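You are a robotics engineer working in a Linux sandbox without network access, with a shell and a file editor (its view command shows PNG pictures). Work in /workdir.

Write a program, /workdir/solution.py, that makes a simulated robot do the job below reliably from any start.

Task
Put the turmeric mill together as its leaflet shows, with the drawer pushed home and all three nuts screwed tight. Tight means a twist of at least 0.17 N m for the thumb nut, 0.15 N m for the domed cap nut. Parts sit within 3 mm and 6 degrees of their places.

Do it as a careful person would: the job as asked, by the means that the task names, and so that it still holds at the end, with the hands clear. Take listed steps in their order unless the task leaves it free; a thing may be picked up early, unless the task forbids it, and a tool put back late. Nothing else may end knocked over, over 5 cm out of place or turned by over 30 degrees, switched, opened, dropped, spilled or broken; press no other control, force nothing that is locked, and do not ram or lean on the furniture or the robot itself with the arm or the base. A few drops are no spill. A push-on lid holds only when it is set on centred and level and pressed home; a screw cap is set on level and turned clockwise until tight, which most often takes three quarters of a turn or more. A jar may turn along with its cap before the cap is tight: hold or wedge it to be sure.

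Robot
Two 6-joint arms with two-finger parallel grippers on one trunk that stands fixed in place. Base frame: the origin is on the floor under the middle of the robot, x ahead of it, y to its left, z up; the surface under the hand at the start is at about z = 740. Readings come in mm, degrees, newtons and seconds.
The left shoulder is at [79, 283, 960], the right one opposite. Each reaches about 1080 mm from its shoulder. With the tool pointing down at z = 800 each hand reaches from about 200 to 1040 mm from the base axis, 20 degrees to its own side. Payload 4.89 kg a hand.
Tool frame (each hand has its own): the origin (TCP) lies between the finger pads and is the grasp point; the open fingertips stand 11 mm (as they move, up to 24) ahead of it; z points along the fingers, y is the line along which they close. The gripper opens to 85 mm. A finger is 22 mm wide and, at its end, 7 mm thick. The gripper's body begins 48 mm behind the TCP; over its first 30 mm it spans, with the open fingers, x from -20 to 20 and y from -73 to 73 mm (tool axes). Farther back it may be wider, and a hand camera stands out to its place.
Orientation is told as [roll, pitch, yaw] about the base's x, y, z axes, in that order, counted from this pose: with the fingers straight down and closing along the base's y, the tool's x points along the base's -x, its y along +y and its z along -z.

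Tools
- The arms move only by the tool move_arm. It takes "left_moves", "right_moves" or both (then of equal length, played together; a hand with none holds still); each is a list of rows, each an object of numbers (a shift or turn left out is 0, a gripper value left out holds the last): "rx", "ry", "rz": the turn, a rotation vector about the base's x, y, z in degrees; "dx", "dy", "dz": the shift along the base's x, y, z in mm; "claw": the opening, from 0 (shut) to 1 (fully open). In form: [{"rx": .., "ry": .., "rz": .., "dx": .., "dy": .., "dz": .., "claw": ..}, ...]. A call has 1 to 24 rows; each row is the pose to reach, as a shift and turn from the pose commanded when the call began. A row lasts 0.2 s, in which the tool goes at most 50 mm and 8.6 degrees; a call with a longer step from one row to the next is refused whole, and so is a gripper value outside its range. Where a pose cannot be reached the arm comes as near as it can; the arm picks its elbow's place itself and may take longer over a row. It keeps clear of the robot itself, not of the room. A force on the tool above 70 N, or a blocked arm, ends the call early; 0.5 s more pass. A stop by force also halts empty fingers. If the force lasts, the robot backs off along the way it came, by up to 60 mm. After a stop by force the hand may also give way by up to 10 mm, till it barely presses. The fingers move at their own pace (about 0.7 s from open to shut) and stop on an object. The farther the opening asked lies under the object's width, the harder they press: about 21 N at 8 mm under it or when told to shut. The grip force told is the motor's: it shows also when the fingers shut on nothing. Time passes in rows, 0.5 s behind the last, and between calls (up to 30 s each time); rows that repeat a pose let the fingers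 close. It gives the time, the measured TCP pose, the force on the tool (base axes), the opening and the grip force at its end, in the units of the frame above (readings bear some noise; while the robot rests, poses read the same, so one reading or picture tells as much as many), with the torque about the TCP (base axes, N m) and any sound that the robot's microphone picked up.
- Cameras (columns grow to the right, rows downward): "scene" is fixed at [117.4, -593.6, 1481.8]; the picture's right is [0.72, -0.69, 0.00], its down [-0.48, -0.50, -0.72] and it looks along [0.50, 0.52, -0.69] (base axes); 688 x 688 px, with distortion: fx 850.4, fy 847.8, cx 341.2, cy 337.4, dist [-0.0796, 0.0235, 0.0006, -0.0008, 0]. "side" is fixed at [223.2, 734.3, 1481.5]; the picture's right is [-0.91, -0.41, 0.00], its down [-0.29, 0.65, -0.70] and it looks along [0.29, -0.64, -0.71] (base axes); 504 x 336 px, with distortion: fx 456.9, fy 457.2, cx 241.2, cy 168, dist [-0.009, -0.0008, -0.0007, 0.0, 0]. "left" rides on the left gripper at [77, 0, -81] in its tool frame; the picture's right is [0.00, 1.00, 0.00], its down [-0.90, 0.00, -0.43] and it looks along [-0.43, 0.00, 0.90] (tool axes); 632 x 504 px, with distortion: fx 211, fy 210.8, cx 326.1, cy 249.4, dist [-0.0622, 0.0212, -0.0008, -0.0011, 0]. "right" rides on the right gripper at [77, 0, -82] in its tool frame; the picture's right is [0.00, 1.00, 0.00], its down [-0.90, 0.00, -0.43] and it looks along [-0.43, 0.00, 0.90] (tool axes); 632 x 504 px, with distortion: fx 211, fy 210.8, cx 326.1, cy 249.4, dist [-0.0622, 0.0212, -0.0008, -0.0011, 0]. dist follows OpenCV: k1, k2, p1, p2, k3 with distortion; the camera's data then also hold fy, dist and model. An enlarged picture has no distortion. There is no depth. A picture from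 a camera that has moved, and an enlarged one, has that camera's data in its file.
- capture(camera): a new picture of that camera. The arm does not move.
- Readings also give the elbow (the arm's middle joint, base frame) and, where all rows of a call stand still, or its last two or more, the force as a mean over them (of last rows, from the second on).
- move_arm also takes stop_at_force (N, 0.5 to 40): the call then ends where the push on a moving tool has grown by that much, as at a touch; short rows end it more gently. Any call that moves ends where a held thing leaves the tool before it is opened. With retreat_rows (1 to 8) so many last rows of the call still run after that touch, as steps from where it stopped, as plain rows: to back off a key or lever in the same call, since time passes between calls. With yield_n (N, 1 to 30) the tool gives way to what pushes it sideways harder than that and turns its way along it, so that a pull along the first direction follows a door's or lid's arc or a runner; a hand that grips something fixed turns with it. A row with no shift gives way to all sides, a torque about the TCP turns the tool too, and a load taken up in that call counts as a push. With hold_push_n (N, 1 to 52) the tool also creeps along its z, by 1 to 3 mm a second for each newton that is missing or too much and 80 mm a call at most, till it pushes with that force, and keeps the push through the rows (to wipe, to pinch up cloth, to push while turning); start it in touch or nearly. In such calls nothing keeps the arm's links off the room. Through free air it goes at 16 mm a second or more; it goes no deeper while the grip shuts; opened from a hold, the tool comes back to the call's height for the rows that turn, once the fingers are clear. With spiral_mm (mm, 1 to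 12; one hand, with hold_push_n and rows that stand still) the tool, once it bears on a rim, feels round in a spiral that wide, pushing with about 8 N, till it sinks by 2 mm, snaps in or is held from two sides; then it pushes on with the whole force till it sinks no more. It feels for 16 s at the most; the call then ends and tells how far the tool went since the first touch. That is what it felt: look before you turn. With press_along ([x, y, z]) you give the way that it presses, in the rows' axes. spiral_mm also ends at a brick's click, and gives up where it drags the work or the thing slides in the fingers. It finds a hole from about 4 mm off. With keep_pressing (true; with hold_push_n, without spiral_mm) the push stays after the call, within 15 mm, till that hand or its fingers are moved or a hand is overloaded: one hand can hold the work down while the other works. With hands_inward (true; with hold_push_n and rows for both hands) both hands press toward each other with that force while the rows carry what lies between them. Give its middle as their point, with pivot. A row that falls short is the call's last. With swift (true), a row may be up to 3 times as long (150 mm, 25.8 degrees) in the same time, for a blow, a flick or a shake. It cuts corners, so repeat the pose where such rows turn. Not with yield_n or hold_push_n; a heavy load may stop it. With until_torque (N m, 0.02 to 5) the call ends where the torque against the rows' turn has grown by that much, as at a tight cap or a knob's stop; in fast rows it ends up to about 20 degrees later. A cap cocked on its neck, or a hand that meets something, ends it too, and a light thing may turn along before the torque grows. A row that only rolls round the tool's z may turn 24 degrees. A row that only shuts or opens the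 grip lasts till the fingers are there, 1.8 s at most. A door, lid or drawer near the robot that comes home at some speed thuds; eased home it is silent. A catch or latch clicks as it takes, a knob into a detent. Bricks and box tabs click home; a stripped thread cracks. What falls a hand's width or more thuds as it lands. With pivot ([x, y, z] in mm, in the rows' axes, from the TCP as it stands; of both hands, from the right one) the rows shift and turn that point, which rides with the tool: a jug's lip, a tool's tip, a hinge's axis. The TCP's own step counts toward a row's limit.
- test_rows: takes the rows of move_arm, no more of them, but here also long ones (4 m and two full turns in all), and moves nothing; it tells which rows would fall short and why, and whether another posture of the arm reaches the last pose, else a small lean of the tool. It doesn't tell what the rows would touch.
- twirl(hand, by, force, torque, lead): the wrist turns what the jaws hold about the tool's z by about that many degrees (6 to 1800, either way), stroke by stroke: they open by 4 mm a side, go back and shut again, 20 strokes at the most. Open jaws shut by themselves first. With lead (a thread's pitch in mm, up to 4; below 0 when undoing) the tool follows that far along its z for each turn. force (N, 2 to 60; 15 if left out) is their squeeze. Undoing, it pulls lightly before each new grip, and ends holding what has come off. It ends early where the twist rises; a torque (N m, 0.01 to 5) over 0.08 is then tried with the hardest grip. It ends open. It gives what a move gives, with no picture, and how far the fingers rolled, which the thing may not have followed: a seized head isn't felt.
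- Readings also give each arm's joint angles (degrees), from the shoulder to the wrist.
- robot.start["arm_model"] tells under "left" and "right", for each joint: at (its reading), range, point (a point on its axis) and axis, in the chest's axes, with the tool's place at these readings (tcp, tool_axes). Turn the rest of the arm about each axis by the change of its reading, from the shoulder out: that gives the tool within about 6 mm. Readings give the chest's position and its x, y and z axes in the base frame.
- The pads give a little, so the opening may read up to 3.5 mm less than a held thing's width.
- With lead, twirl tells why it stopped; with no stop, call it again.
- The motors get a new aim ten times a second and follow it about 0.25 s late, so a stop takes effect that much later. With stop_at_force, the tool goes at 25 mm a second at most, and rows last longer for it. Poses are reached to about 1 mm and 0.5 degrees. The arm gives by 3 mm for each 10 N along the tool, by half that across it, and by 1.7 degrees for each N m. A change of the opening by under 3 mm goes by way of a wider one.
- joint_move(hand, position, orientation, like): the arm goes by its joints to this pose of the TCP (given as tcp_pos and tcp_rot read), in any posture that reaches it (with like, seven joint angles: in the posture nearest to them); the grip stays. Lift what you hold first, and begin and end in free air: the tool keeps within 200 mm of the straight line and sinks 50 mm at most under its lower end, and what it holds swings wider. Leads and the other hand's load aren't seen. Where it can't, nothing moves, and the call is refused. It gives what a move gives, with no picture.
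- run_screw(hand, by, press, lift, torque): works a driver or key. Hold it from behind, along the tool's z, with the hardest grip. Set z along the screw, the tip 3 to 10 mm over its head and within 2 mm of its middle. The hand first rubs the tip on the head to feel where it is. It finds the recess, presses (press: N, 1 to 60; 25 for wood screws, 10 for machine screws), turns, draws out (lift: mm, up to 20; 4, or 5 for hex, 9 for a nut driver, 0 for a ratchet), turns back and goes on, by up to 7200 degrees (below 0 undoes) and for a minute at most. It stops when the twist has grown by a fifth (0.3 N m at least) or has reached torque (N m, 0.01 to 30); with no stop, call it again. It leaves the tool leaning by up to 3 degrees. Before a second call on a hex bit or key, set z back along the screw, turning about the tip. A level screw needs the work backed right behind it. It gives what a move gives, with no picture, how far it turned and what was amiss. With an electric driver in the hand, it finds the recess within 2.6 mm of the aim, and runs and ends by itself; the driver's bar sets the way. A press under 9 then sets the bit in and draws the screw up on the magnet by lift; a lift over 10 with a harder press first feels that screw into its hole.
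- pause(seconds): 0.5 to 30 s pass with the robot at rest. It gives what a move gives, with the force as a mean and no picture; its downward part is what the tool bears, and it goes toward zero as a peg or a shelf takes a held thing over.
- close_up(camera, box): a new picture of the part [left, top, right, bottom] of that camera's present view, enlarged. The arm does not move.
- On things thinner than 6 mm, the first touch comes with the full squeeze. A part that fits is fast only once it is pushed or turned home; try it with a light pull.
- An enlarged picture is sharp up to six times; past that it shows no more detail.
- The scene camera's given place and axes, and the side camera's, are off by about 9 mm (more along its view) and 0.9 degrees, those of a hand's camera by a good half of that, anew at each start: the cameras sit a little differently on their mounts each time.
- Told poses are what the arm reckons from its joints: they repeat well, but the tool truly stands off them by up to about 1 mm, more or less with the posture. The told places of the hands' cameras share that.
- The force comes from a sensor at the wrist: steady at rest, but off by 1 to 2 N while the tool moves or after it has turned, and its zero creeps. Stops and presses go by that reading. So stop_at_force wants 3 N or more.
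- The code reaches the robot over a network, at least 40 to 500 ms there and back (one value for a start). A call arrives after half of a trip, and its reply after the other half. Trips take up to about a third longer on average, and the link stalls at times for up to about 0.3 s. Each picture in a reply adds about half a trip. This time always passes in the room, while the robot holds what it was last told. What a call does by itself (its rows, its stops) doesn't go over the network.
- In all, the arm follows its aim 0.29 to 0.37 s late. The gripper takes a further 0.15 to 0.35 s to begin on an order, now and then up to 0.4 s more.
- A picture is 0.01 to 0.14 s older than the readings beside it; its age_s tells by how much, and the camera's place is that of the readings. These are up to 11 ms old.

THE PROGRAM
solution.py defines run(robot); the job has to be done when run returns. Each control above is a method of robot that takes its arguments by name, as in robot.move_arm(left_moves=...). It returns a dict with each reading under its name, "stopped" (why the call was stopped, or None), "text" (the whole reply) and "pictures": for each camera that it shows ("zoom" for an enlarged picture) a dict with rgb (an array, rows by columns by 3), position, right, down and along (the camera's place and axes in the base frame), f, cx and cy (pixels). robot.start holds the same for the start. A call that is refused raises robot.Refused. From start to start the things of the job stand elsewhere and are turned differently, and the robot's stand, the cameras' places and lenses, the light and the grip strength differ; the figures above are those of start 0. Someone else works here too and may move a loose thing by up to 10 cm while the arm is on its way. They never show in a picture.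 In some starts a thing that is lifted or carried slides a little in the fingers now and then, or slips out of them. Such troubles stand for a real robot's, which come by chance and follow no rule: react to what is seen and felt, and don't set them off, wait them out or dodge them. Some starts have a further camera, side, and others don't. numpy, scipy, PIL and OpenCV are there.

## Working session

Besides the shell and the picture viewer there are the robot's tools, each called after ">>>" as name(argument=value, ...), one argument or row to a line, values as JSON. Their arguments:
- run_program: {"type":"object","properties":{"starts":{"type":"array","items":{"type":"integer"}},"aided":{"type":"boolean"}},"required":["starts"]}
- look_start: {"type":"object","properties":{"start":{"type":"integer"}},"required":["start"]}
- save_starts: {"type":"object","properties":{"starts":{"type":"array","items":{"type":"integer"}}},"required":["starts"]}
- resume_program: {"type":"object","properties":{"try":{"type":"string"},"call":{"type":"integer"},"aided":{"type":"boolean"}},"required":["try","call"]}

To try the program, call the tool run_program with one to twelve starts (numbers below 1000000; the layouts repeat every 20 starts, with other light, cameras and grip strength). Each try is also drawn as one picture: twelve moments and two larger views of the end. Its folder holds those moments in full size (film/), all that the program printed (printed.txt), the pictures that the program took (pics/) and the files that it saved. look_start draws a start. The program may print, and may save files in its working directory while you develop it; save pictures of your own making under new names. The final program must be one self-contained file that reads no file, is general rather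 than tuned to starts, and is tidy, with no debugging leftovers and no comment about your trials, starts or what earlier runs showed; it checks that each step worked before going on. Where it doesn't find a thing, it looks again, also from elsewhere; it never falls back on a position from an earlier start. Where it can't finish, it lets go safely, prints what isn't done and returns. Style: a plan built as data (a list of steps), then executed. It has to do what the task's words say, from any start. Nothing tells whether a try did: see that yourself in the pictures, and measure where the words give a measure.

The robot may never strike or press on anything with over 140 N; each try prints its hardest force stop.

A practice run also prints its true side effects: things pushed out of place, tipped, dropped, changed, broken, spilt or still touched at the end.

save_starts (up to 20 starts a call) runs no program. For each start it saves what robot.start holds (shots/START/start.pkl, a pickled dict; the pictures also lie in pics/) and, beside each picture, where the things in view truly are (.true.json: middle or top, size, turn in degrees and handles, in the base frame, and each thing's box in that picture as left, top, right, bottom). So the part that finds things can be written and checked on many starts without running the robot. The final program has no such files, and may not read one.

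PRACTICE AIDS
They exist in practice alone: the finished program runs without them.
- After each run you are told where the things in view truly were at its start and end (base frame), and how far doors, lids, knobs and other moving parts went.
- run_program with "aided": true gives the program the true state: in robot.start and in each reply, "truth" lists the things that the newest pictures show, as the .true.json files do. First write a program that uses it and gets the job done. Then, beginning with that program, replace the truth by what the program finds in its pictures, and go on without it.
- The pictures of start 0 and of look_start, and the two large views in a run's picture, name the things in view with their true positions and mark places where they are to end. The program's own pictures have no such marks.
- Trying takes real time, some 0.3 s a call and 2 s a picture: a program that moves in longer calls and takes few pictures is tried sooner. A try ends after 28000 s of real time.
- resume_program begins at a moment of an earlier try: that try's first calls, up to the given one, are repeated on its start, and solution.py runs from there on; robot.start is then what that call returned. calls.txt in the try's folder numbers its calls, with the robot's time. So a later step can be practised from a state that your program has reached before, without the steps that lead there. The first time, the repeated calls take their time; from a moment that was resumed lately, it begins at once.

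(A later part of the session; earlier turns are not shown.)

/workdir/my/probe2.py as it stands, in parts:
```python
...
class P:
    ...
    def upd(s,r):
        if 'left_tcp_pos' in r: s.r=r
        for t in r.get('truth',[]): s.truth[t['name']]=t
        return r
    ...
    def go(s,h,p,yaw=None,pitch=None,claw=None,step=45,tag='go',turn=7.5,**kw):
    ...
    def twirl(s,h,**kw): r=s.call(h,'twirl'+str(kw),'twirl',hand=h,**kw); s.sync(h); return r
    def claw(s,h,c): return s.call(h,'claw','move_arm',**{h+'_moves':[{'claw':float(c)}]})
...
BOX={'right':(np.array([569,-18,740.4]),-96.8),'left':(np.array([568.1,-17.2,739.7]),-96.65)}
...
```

>>> resume_program(
  try="008_start0",
  call=145,
  aided=true,
)

```text
start 0: the program ran to its end; ended at 700 s after 83 calls; force stops 0; side effects: none; picture: runs/009_start0/film.png
truly, at the start (base frame, mm): mill box middle [568.0, -17.0, 787.0], turned -97.0 degrees; mill drawer middle [603.0, 161.0, 761.0], turned -9.0 degrees; ring burr middle [437.0, 213.0, 755.0], turned 56.0 degrees; burr shaft middle [729.0, 121.0, 803.0], turned -95.0 degrees; mill hopper middle [541.0, -196.0, 766.0], turned -96.0 degrees; hopper lid middle [547.0, 312.0, 753.0], turned 160.0 degrees; grind collar middle [708.0, 204.0, 746.0], turned -127.0 degrees; mill crank middle [701.0, -150.0, 758.0], turned 114.0 degrees; thumb nut middle [357.0, -22.0, 748.0], turned 46.0 degrees; thumb nut middle [415.0, -140.0, 748.0], turned 44.0 degrees; domed cap nut middle [446.0, 17.0, 750.0], turned -54.0 degrees; compress cloth middle [773.0, 625.0, 749.0], its own corners [[662.0, 769.0, 741.0], [856.0, 767.0, 744.0], [868.0, 497.0, 741.0], [669.0, 489.0, 741.0]], 45% lying open; day turntable middle [590.0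, -425.0, 767.0], turned -90.0 degrees; mill leaflet middle [874.0, -99.0, 873.0], turned -92.0 degrees
truly, at the end (base frame, mm): mill box middle [568.0, -18.0, 787.0], turned -96.0 degrees; mill drawer middle [537.0, -14.0, 773.0], turned -96.0 degrees; ring burr middle [568.0, -17.0, 815.0], turned 56.0 degrees; burr shaft middle [568.0, -17.0, 863.0], turned -97.0 degrees; mill hopper middle [569.0, -17.0, 844.0], turned -97.0 degrees; hopper lid middle [547.0, 312.0, 753.0], turned 160.0 degrees; grind collar middle [708.0, 204.0, 746.0], turned -127.0 degrees; mill crank middle [701.0, -150.0, 758.0], turned 114.0 degrees; thumb nut middle [357.0, -22.0, 748.0], turned 46.0 degrees; thumb nut middle [519.0, 44.0, 830.0], turned 6.0 degrees; domed cap nut middle [401.0, 110.0, 750.0], turned -54.0 degrees; mill leaflet middle [874.0, -99.0, 873.0], turned -92.0 degrees
0.2, 0.2, -0.4] T [-0.03, 0.0, -0.01] w 36.9 0.0  
67 twirl{'by': 80, 'lead': 1.0, 'torque': 0.25} r 644.5 [519.3, 44.3, 851.8] [0.0, 0.0, -93.6] F [1.8, 1.2, -1.8] T [-0.17, 0.15, -0.03] w 36.9 0.1  ['fingers rolled: 80.0', 'strokes: 3']
68 go r 646.7 [519.3, 44.3, 851.9] [0.0, -0.1, -11.9] F [0.4, -0.4, 0.3] T [0.06, 0.06, 0.0] w 36.9 0.1  
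69 twirl{'by': 80, 'lead': 1.0, 'torque': 0.25} r 664.3 [519.3, 44.3, 851.8] [0.0, 0.0, -93.1] F [2.1, 0.5, -2.2] T [-0.1, 0.17, -0.02] w 36.9 0.0  ['fingers rolled: 80.0', 'strokes: 3']
70 go r 666.4 [519.3, 44.2, 851.8] [0.0, -0.1, -12.0] F [0.0, 0.1, 0.4] T [-0.02, -0.02, 0.0] w 36.9 0.1  
clock: 664.3
left_tcp_pos: [450.5, 419.8, 1049.7]
left_tcp_rot: [-0.2, 0.1, 0.1]
left_contact_force: [0.1, 0.5, -0.1]
left_mean force: [-0.06, 0.47, -0.09]
left_ft_torque: [-0.04, 0.02, 0.0]
left_width: 42.4
left_gripper_force: 0.0
left_joint angles: [-20.2, -16.0, 0.0, 117.3, 101.1, 89.8, -20.1]
left_elbow: [-47.8, 373.1, 1368.1]
right_tcp_pos: [519.3, 44.3, 851.8]
right_tcp_rot: [0.0, 0.0, -93.1]
right_contact_force: [2.1, 0.5, -2.2]
right_mean force: [2.19, 0.71, -2.1]
right_ft_torque: [-0.1, 0.17, -0.02]
right_width: 36.9
right_gripper_force: 0.0
right_joint angles: [33.5, 31.4, 0.0, 94.4, 125.8, 90.0, 126.6]
right_elbow: [240.9, -291.9, 1323.1]
chest position: [-0.2, -0.2, 960.0]
chest axes: [[1.0, 0.0, 0.0], [0.0, 1.0, 0.0], [0.0, 0.0, 1.0]]
fingers rolled: 80.0
strokes: 3
     TRUTH [([357.0, -22.0, 748.0], 46.0, 0), ([519.0, 45.0, 830.0], 7.0, 0)]
73 go r 669.0 [519.3, 44.2, 851.8] [0.0, -0.1, -12.1] F [0.1, -0.1, 0.3] T [0.02, -0.02, 0.01] w 36.9 0.1  
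74 twirl{'by': 80, 'lead': 1.0, 'torque': 0.25} r 686.3 [519.3, 44.2, 851.7] [0.0, 0.0, -94.3] F [2.4, 0.6, -2.2] T [-0.13, 0.23, -0.04] w 36.9 0.0  ['fingers rolled: 80.0', 'strokes: 3']
     TRUTH [([357.0, -22.0, 748.0], 46.0, 0), ([519.0, 45.0, 830.0], 6.0, 0)]
77 go r 689.4 [519.3, 44.2, 851.7] [0.0, 0.0, -11.9] F [0.7, 0.4, -0.2] T [-0.05, 0.09, -0.01] w 36.9 0.0  
78 claw r 691.3 [519.2, 44.0, 851.8] [-0.1, 0.0, -11.9] F [-0.2, -0.8, 0.6] T [-0.04, 0.09, 0.01] w 23.9 21.2  
79 go r 694.9 [519.2, 44.0, 851.8] [-0.1, 0.0, -31.7] F [1.3, 0.0, 0.4] T [-0.01, 0.13, 0.19] w 22.9 20.7  
     TRUTH [([357.0, -22.0, 748.0], 46.0, 0), ([519.0, 44.0, 830.0], 6.0, 0)]
82 claw r 697.9 [519.2, 44.0, 851.8] [-0.1, 0.0, -31.9] F [0.7, 0.1, 0.0] T [0.0, 0.1, -0.01] w 38.5 0.1  
83 up r 699.5 [519.2, 44.0, 959.7] [0.0, 0.0, -31.9] F [0.6, 0.0, -0.7] T [0.0, 0.03, -0.02] w 38.5 0.1
```

```bash
cd /workdir; d=$(ls -d runs/* | tail -1); echo $d; cd $d; grep -v " go r" printed.txt | sed "s/{'by': 80, 'lead': 1.0, 'torque': 0.25}//" | cut -c1-330 | head -32; tail -1 calls.txt
```

```text
runs/009_start0
1 twirl r 279.6 [520.0, 44.7, 856.3] [-0.3, 0.1, -92.0] F [1.5, 0.7, -3.3] T [-0.12, 0.1, -0.03] w 36.4 0.1  ['fingers rolled: 80.0', 'strokes: 2']
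     TRUTH [([357.0, -22.0, 748.0], 46.0, 0), ([519.0, 45.0, 834.0], -166.0, 0)]
5 twirl r 290.9 [519.8, 44.3, 855.9] [0.2, 0.1, -91.8] F [1.8, 0.3, -2.9] T [-0.06, 0.11, -0.01] w 35.9 0.0  ['fingers rolled: 80.0', 'strokes: 2']
7 twirl r 301.0 [519.9, 44.6, 856.1] [0.0, -0.1, -91.7] F [1.7, 0.5, -3.1] T [-0.09, 0.11, -0.03] w 35.9 0.1  ['fingers rolled: 80.0', 'strokes: 2']
9 twirl r 311.2 [519.9, 44.5, 856.0] [0.0, -0.1, -92.0] F [1.6, 0.7, -3.3] T [-0.12, 0.11, -0.02] w 35.9 0.1  ['fingers rolled: 80.0', 'strokes: 2']
11 twirl r 321.3 [519.8, 44.5, 855.8] [0.1, -0.2, -91.6] F [1.7, 1.0, -2.7] T [-0.14, 0.12, -0.02] w 35.1 0.0  ['fingers rolled: 80.0', 'strokes: 2']
13 twirl r 331.4 [520.0, 44.5, 855.8] [-0.3, 0.1, -91.8] F [1.7, 0.0, -3.7] T [-0.01, 0.1, -0.03] w 36.4 0.0  ['fingers rolled: 80.0', 'strokes: 2']
15 twirl r 341.4 [519.7, 44.4, 855.6] [0.2, -0.1, -91.7] F [1.4, 0.6, -3.1] T [-0.08, 0.08, -0.03] w 35.9 0.0  ['fingers rolled: 80.0', 'strokes: 2']
     TRUTH [([357.0, -22.0, 748.0], 46.0, 0), ([519.0, 45.0, 833.0], 79.0, 0)]
19 twirl r 353.2 [520.1, 44.7, 855.3] [0.0, -0.1, -92.0] F [2.1, 0.7, -3.2] T [-0.1, 0.18, -0.02] w 35.9 0.0  ['fingers rolled: 80.0', 'strokes: 2']
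21 twirl r 363.2 [520.1, 44.4, 855.3] [0.0, -0.1, -91.6] F [1.8, 1.2, -3.2] T [-0.16, 0.15, -0.02] w 35.9 0.0  ['fingers rolled: 80.0', 'strokes: 2']
23 twirl r 373.4 [519.7, 44.3, 854.2] [0.0, -0.1, -92.1] F [2.5, 1.0, -2.6] T [-0.17, 0.23, -0.03] w 35.1 0.1  ['fingers rolled: 80.0', 'strokes: 2']
25 twirl r 383.8 [519.7, 44.4, 854.1] [0.0, -0.1, -91.8] F [2.5, 1.1, -3.0] T [-0.18, 0.24, -0.04] w 36.4 0.1  ['fingers rolled: 80.0', 'strokes: 2']
27 twirl r 393.9 [519.7, 44.4, 853.9] [0.1, -0.1, -91.8] F [1.2, 0.5, -3.3] T [-0.11, 0.07, -0.02] w 35.9 0.0  ['fingers rolled: 80.0', 'strokes: 2']
29 twirl r 404.2 [519.7, 44.2, 854.0] [-0.2, 0.1, -91.5] F [2.0, 1.3, -3.1] T [-0.2, 0.17, -0.02] w 35.9 0.2  ['fingers rolled: 80.0', 'strokes: 2']
     TRUTH [([357.0, -22.0, 748.0], 46.0, 0), ([519.0, 45.0, 832.0], -38.0, 0)]
33 twirl r 415.5 [519.6, 44.3, 853.7] [0.2, -0.2, -91.8] F [1.9, 1.1, -2.8] T [-0.17, 0.16, -0.01] w 36.9 0.0  ['fingers rolled: 80.0', 'strokes: 2']
35 twirl r 425.9 [519.6, 44.2, 853.8] [-0.1, 0.2, -91.9] F [1.4, 1.0, -2.4] T [-0.15, 0.09, 0.0] w 35.1 0.2  ['fingers rolled: 80.0', 'strokes: 2']
37 twirl r 436.3 [519.7, 44.1, 853.3] [0.0, -0.1, -91.7] F [1.4, 1.1, -2.2] T [-0.17, 0.07, -0.04] w 35.1 0.1  ['fingers rolled: 80.0', 'strokes: 2']
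39 twirl r 446.5 [519.8, 44.4, 853.2] [0.1, -0.1, -91.7] F [1.9, 0.7, -2.9] T [-0.11, 0.14, -0.02] w 35.9 0.0  ['fingers rolled: 80.0', 'strokes: 2']
41 twirl r 456.3 [519.8, 44.1, 853.0] [-0.1, 0.2, -92.1] F [2.3, 0.9, -2.7] T [-0.16, 0.23, -0.03] w 37.2 0.0  ['fingers rolled: 80.0', 'strokes: 2']
43 twirl r 466.4 [519.6, 43.8, 853.1] [0.0, -0.2, -91.8] F [1.6, 1.1, -2.3] T [-0.19, 0.12, -0.05] w 36.9 0.0  ['fingers rolled: 80.0', 'strokes: 2']
     TRUTH [([357.0, -22.0, 748.0], 46.0, 0), ([519.0, 45.0, 830.0], -153.0, 0)]
47 twirl r 477.9 [519.4, 43.9, 852.9] [0.2, 0.2, -91.9] F [2.2, 0.8, -2.6] T [-0.12, 0.19, -0.03] w 35.1 0.1  ['fingers rolled: 80.0', 'strokes: 2']
49 twirl r 487.9 [519.6, 44.0, 852.2] [-0.1, 0.0, -91.5] F [2.1, 1.4, -3.1] T [-0.23, 0.18, -0.01] w 35.1 0.0  ['fingers rolled: 80.0', 'strokes: 2']
51 twirl r 507.2 [519.5, 44.1, 852.2] [0.0, -0.2, -79.8] F [1.5, 0.9, -2.9] T [-0.16, 0.1, -0.03] w 35.9 0.0  ['fingers rolled: 80.0', 'strokes: 2']
53 twirl r 526.2 [519.4, 44.1, 851.9] [0.0, 0.3, -98.7] F [2.0, 1.2, -3.2] T [-0.19, 0.17, -0.03] w 36.4 0.1  ['fingers rolled: 80.0', 'strokes: 3']
55 twirl r 545.5 [519.4, 44.3, 852.2] [0.0, -0.2, -99.2] F [2.0, 1.2, -2.8] T [-0.19, 0.16, -0.04] w 36.4 0.1  ['fingers rolled: 80.0', 'strokes: 3']
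57 twirl r 564.9 [519.4, 44.5, 852.1] [0.0, 0.2, -100.0] F [1.5, 1.3, -2.6] T [-0.21, 0.1, -0.04] w 36.4 0.1  ['fingers rolled: 80.0', 'strokes: 3']
     TRUTH [([357.0, -22.0, 748.0], 46.0, 0), ([519.0, 45.0, 830.0], 10.0, 0)]
61 twirl r 585.7 [519.4, 44.1, 852.2] [-0.1, -0.2, -91.0] F [2.0, 1.0, -2.6] T [-0.17, 0.15, -0.03] w 36.9 0.1  ['fingers rolled: 80.0', 'strokes: 3']
63 twirl r 605.5 [519.3, 44.1, 852.0] [0.1, 0.0, -90.9] F [2.0, 1.1, -1.9] T [-0.16, 0.15, -0.03] w 36.9 0.1  ['fingers rolled: 80.0', 'strokes: 3']
228 699.5 s move_arm
```

```bash
cd /workdir
cat my/probe2.py > solution.py; cat >> solution.py <<'E'
def run(robot):
    s=P(robot); h='right'; a=BOX[h][1]; say=s.say
    def ny(): s.n+=1; return [(t['centre'][2],t['yaw']) for t in s.upd(robot.capture(camera=h))['truth'] if t['name']=='thumb nut' and t['centre'][2]>800]
    yc=-51.8
    print(ny()); s.claw(h,0); s.say=lambda *a:None
    for k in range(1,17):
        r=s.go(h,s.cmd[h][0],yc+40-5*k); print(5*k,r['right_ft_torque'][2],r['right_width'],ny() if k%4==0 else '')
    s.claw(h,.43); print('open',s.r['right_ft_torque'][2])
    for kw in (dict(by=30,lead=1.,torque=.18),dict(by=30,lead=1.,torque=.22,force=40),dict(by=30,lead=1.,torque=.25,force=60),dict(by=30,lead=1.,torque=.3,force=60),dict(by=30,lead=1.,force=60),dict(by=30,torque=.35,force=60)):
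        s.go(h,s.cmd[h][0],yc+20,turn=20); s.say=say; s.twirl(h,**kw); s.say=lambda *a:None; print(ny())
E
```

```text
(no output)
```

>>> resume_program(
  try="009_start0",
  call=195,
  aided=true,
)

```text
start 0: the program ran to its end; ended at 568 s after 41 calls; force stops 0; side effects: none; picture: runs/010_start0/film.png
truly, at the start (base frame, mm): mill box middle [568.0, -17.0, 787.0], turned -97.0 degrees; mill drawer middle [603.0, 161.0, 761.0], turned -9.0 degrees; ring burr middle [437.0, 213.0, 755.0], turned 56.0 degrees; burr shaft middle [729.0, 121.0, 803.0], turned -95.0 degrees; mill hopper middle [541.0, -196.0, 766.0], turned -96.0 degrees; hopper lid middle [547.0, 312.0, 753.0], turned 160.0 degrees; grind collar middle [708.0, 204.0, 746.0], turned -127.0 degrees; mill crank middle [701.0, -150.0, 758.0], turned 114.0 degrees; thumb nut middle [357.0, -22.0, 748.0], turned 46.0 degrees; thumb nut middle [415.0, -140.0, 748.0], turned 44.0 degrees; domed cap nut middle [446.0, 17.0, 750.0], turned -54.0 degrees; compress cloth middle [773.0, 625.0, 749.0], its own corners [[662.0, 769.0, 741.0], [856.0, 767.0, 744.0], [868.0, 497.0, 741.0], [669.0, 489.0, 741.0]], 45% lying open; day turntable middle [590.0, -425.0, 767.0], turned -90.0 degrees; mill leaflet middle [874.0, -99.0, 873.0], turned -92.0 degrees
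truly, at the end (base frame, mm): mill box middle [568.0, -17.0, 787.0], turned -97.0 degrees; mill drawer middle [537.0, -14.0, 773.0], turned -97.0 degrees; ring burr middle [568.0, -17.0, 815.0], turned 56.0 degrees; burr shaft middle [568.0, -17.0, 863.0], turned -97.0 degrees; mill hopper middle [569.0, -17.0, 844.0], turned -97.0 degrees; hopper lid middle [547.0, 312.0, 753.0], turned 160.0 degrees; grind collar middle [708.0, 204.0, 746.0], turned -127.0 degrees; mill crank middle [701.0, -150.0, 758.0], turned 114.0 degrees; thumb nut middle [357.0, -22.0, 748.0], turned 46.0 degrees; thumb nut middle [519.0, 45.0, 830.0], turned 11.0 degrees; domed cap nut middle [401.0, 110.0, 750.0], turned -54.0 degrees; mill leaflet middle [874.0, -99.0, 873.0], turned -92.0 degrees
[(830.0, 50.0)]
2 claw r 491.9 [519.4, 44.0, 852.1] [0.1, -0.2, -11.9] F [0.8, 0.0, 0.2] T [0.0, 0.1, -0.02] w 23.7 20.6  
5 0.03 23.7 
10 0.02 23.7 
15 0.02 23.7 
20 0.01 23.1 [(830.0, 38.0)]
25 0.05 22.9 
30 0.08 22.9 
35 0.09 22.9 
40 0.15 22.9 [(830.0, 21.0)]
45 0.19 22.9 
50 0.23 23.1 
55 0.2 23.7 
60 0.12 23.9 [(830.0, 13.0)]
65 0.11 23.9 
70 0.07 23.9 
75 0.01 23.7 
80 -0.06 23.1 [(830.0, 12.0)]
open -0.04
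25 twirl{'by': 30, 'lead': 1.0, 'torque': 0.18} r 524.2 [519.5, 44.0, 851.9] [0.0, -0.2, -62.0] F [1.6, 1.6, -1.5] T [-0.25, 0.14, -0.02] w 36.4 0.0  ['fingers rolled: 30.0', 'strokes: 1']
[(830.0, 12.0)]
28 twirl{'by': 30, 'lead': 1.0, 'torque': 0.22, 'force': 40} r 533.2 [519.4, 44.1, 852.3] [-0.1, 0.3, -62.1] F [1.0, 0.2, -1.7] T [-0.05, 0.04, -0.02] w 36.4 0.1  ['fingers rolled: 30.0', 'strokes: 1']
[(830.0, 12.0)]
31 twirl{'by': 30, 'lead': 1.0, 'torque': 0.25, 'force': 60} r 542.0 [519.5, 43.9, 852.4] [-0.1, -0.2, -61.6] F [1.0, 0.8, -1.5] T [-0.11, 0.06, -0.03] w 36.4 0.0  ['fingers rolled: 30.0', 'strokes: 1']
[(830.0, 12.0)]
34 twirl{'by': 30, 'lead': 1.0, 'torque': 0.3, 'force': 60} r 550.7 [519.4, 43.9, 852.5] [0.0, 0.3, -61.9] F [1.6, 0.6, -1.6] T [-0.09, 0.15, -0.01] w 36.4 0.1  ['fingers rolled: 30.0', 'strokes: 1']
[(830.0, 11.0)]
37 twirl{'by': 30, 'lead': 1.0, 'force': 60} r 559.2 [519.4, 43.9, 852.5] [0.0, -0.1, -61.8] F [1.4, 1.0, -1.8] T [-0.15, 0.13, -0.05] w 36.4 0.1  ['fingers rolled: 30.0', 'strokes: 1']
[(830.0, 11.0)]
40 twirl{'by': 30, 'torque': 0.35, 'force': 60} r 567.4 [519.3, 43.8, 852.5] [0.0, -0.2, -61.7] F [1.4, 0.2, -1.5] T [-0.04, 0.12, -0.01] w 36.4 0.0  ['fingers rolled: 30.0', 'strokes: 1']
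[(830.0, 11.0)]
```

```bash
cd /workdir; d=$(ls -d runs/* | tail -1); echo $d; cd $d; head -20 printed.txt | cut -c1-200; tail -1 calls.txt
```

```text
runs/010_start0
[(830.0, 50.0)]
2 claw r 491.9 [519.4, 44.0, 852.1] [0.1, -0.2, -11.9] F [0.8, 0.0, 0.2] T [0.0, 0.1, -0.02] w 23.7 20.6  
5 0.03 23.7 
10 0.02 23.7 
15 0.02 23.7 
20 0.01 23.1 [(830.0, 38.0)]
25 0.05 22.9 
30 0.08 22.9 
35 0.09 22.9 
40 0.15 22.9 [(830.0, 21.0)]
45 0.19 22.9 
50 0.23 23.1 
55 0.2 23.7 
60 0.12 23.9 [(830.0, 13.0)]
65 0.11 23.9 
70 0.07 23.9 
75 0.01 23.7 
80 -0.06 23.1 [(830.0, 12.0)]
open -0.04
25 twirl{'by': 30, 'lead': 1.0, 'torque': 0.18} r 524.2 [519.5, 44.0, 851.9] [0.0, -0.2, -62.0] F [1.6, 1.6, -1.5] T [-0.25, 0.14, -0.02] w 36.4 0.0  ['fingers rolled: 30.0', 'strokes: 1']
236 567.8 s capture
```

```bash
cd /workdir
for d in runs/*; do echo $d $(stat -c '%y' $d | cut -c12-19) $(stat -c '%w' $d | cut -c12-19) $(stat -c '%y' $d/solution.py | cut -c12-19) $(tail -1 $d/calls.txt); done; stat -c '%y' solution.py
```

```text
runs/002_start0 23:30:53 23:30:26 23:30:26 11 13.1 s close_up
runs/003_start0 23:39:31 23:37:25 23:37:25 57 89.7 s close_up
runs/004_start0 23:46:25 23:42:03 23:42:03 146 186.4 s move_arm
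runs/005_start0 00:15:27 00:12:02 00:12:02 95 152.6 s move_arm
runs/006_start0 00:18:24 00:16:53 00:16:53 61 82.5 s move_arm
runs/007_start0 00:25:28 00:19:43 00:19:43 125 268.1 s capture
runs/008_start0 00:30:18 00:26:21 00:26:21 145 271.3 s move_arm
runs/009_start0 00:53:22 00:30:56 00:30:56 228 699.5 s move_arm
runs/010_start0 01:20:35 01:07:19 01:07:19 236 567.8 s capture
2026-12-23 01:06:38.678498257 +0000
```

```bash
cd /workdir; ls -la . my runs; cat my/probe2.py
```

```text
.:
total 40
drwxr-xr-x  7 agent agent 4096 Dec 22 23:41 .
drwxr-xr-x 22 root  root  4096 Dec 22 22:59 ..
drwxr-xr-x  2 agent agent 4096 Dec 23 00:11 my
drwxr-xr-x  2 agent agent 4096 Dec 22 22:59 pics
drwxr-xr-x 11 agent agent 4096 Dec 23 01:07 runs
drwxr-xr-x 22 agent agent 4096 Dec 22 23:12 shots
-rw-r--r--  1 agent agent 4781 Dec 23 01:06 solution.py
drwxr-xr-x  3 agent agent 4096 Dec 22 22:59 start0

my:
total 3148
drwxr-xr-x 2 agent agent   4096 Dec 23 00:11 .
drwxr-xr-x 7 agent agent   4096 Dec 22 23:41 ..
-rw-r--r-- 1 agent agent 171032 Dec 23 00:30 a.jpg
-rw-r--r-- 1 agent agent 356758 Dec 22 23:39 b.jpg
-rw-r--r-- 1 agent agent 241173 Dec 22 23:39 c.jpg
-rw-r--r-- 1 agent agent    925 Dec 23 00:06 cal0.pkl
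-rw-r--r-- 1 agent agent    971 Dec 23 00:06 cal0.py
-rw-r--r-- 1 agent agent   1032 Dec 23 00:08 cal1.py
-rw-r--r-- 1 agent agent   2013 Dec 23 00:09 cal2.py
-rw-r--r-- 1 agent agent   4463 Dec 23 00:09 geo.py
-rw-r--r-- 1 agent agent   1408 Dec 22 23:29 lay.py
-rw-r--r-- 1 agent agent 166272 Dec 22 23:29 layouts.png
-rw-r--r-- 1 agent agent    898 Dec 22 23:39 mont.py
-rw-r--r-- 1 agent agent    293 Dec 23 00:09 mount0.pkl
-rw-r--r-- 1 agent agent   3962 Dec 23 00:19 probe2.py
-rw-r--r-- 1 agent agent   2356 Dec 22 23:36 probe_lib.py
-rw-r--r-- 1 agent agent 675653 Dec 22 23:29 scenes0.jpg
-rw-r--r-- 1 agent agent 625186 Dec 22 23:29 scenes12.jpg
-rw-r--r-- 1 agent agent 245829 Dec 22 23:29 scenes18.jpg
-rw-r--r-- 1 agent agent 645842 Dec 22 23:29 scenes6.jpg
-rw-r--r-- 1 agent agent  24030 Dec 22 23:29 truth.txt
-rw-r--r-- 1 agent agent   2307 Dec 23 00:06 vis0.py

runs:
total 44
drwxr-xr-x 11 agent agent 4096 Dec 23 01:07 .
drwxr-xr-x  7 agent agent 4096 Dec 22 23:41 ..
drwxr-xr-x  4 agent agent 4096 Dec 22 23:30 002_start0
drwxr-xr-x  4 agent agent 4096 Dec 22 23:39 003_start0
drwxr-xr-x  4 agent agent 4096 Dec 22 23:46 004_start0
drwxr-xr-x  4 agent agent 4096 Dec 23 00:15 005_start0
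drwxr-xr-x  4 agent agent 4096 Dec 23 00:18 006_start0
drwxr-xr-x  4 agent agent 4096 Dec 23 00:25 007_start0
drwxr-xr-x  4 agent agent 4096 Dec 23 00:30 008_start0
drwxr-xr-x  4 agent agent 4096 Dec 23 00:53 009_start0
drwxr-xr-x  4 agent agent 4096 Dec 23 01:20 010_start0
import numpy as np, cv2, pickle
from scipy.spatial.transform import Rotation as Rot
R0=np.diag([-1.,1,-1])
def tipz(w): return -32.3+np.sqrt(57.15**2-(w/2-5.5)**2)
def rot(yaw,pitch=0): return Rot.from_euler('xyz',[0,-pitch,yaw],degrees=True)
def d2(a): return np.array([np.cos(np.radians(a)),np.sin(np.radians(a)),0])
class P:
    def __init__(s,robot):
        s.robot=robot; s.r=robot.start; s.truth={}; s.log=[]; s.n=0; s.upd(robot.start); s.cmd={}; s.sync('left'); s.sync('right')
    def upd(s,r):
        if 'left_tcp_pos' in r: s.r=r
        for t in r.get('truth',[]): s.truth[t['name']]=t
        return r
    def say(s,h,tag):
        r=s.r; extra=[l for l in r['text'].split('\n') if not l.startswith(('left_','right_','clock','chest','left j','right j'))]
        print(s.n,tag,h[0],r['clock'],r[h+'_tcp_pos'],r[h+'_tcp_rot'],'F',r[h+'_contact_force'],'T',r[h+'_ft_torque'],'w',r[h+'_width'],r[h+'_gripper_force'],'STOP' if r['stopped'] else '',[e.split('; the commanded')[0] for e in extra] or '')
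    def call(s,h,tag,name,**kw):
        s.n+=1; r=s.upd(getattr(s.robot,name)(**kw)); s.say(h,tag); return r
    def pos(s,h): return np.array(s.r[h+'_tcp_pos'])
    def yaw(s,h):
        az=s.r[h+'_joint angles'][0]*(1 if h=='right' else -1); y=s.r[h+'_tcp_rot'][2]
        return az+(y-az+180)%360-180
    def sync(s,h): s.cmd[h]=[s.pos(h),Rot.from_euler('xyz',s.r[h+'_tcp_rot'],degrees=True)]
    def go(s,h,p,yaw=None,pitch=None,claw=None,step=45,tag='go',turn=7.5,**kw):
        p0,r0=s.cmd[h]; e=r0.as_euler('xyz',degrees=True); y0=s.yaw(h); y0+=(e[2]-y0+180)%360-180; t0=-e[1]
        if yaw is None: yaw=y0
        if pitch is None: pitch=t0 if abs(t0)>3 else 0
        d=np.array(p)-p0
        n=int(max(1,np.ceil(np.linalg.norm(d)/step),np.ceil(np.hypot(yaw-y0,pitch-t0)/turn)))
        if n>24:
            r=s.go(h,p0+d/2,(y0+yaw)/2,(t0+pitch)/2,claw,step,tag,turn,**kw)
            return r if r['stopped'] else s.go(h,p,yaw,pitch,claw,step,tag,turn,**kw)
        rows=[]
        for i in range(1,n+1):
            f=i/n; rv=(rot(y0+(yaw-y0)*f,t0+(pitch-t0)*f)*r0.inv()).as_rotvec(degrees=True)
            rows.append(dict(zip(['dx','dy','dz','rx','ry','rz'],map(float,np.r_[d*f,rv]))))
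            if claw is not None: rows[-1]['claw']=claw
        r=s.call(h,tag,'move_arm',**{h+'_moves':rows},**kw)
        if r['stopped'] or 'hold_push_n' in kw: s.sync(h)
        else:
            s.cmd[h]=[np.array(p,float),rot(yaw,pitch)]
            if not kw: s.cmd[h][0]=s.cmd[h][0]+0.25*(s.pos(h)-p)
        return r
    def fine(s,h,p,yaw,pitch=0,claw=None):
        s.go(h,p,yaw,pitch,claw)
    def rel(s,h,d,step=45,tag='rel',**kw): return s.go(h,s.cmd[h][0]+d,step=step,tag=tag,**kw)
    def twirl(s,h,**kw): r=s.call(h,'twirl'+str(kw),'twirl',hand=h,**kw); s.sync(h); return r
    def claw(s,h,c): return s.call(h,'claw','move_arm',**{h+'_moves':[{'claw':float(c)}]})
    def up(s,h,z): p=s.pos(h); return s.rel(h,[0,0,z-p[2]],tag='up')
    def pic(s,h,name,box=(176,130,476,370)):
        s.n+=1; r=s.upd(s.robot.close_up(camera=h,box=list(box))); z=r['pictures']['zoom']
        s.log.append((h+'_'+name,z,s.r[h+'_tcp_pos'],s.r[h+'_tcp_rot'],s.r[h+'_width'])); cv2.imwrite(name+'.png',z['rgb'][:,:,::-1]); pickle.dump(s.log,open('log.pkl','wb'))
    def tr(s,*names):
        for n in names: t=s.truth.get(n,{}); print('     TRUTH',n,t.get('centre'),t.get('yaw'),t.get('tilt'),t.get('foot_top_z'),{k:v for k,v in t.items() if k not in('name','centre','yaw','tilt','foot_top_z','size')})
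    def pick(s,h,xy,ztip,w,yaw,op=None,zup=960,pitch=0):
        z=740+ztip+tipz(w)*np.cos(np.radians(pitch))
        s.go(h,[*xy,zup],yaw,pitch,claw=min(1,(op or w+16)/85)); s.fine(h,np.r_[xy,z+25],yaw,pitch); s.fine(h,np.r_[xy,z],yaw,pitch); s.claw(h,0); s.up(h,zup); return z-740
BOX={'right':(np.array([569,-18,740.4]),-96.8),'left':(np.array([568.1,-17.2,739.7]),-96.65)}
def bx(h,x,y,z):
    c,a=BOX[h]; return c+x*d2(a)+y*d2(a+90)+[0,0,z]
```

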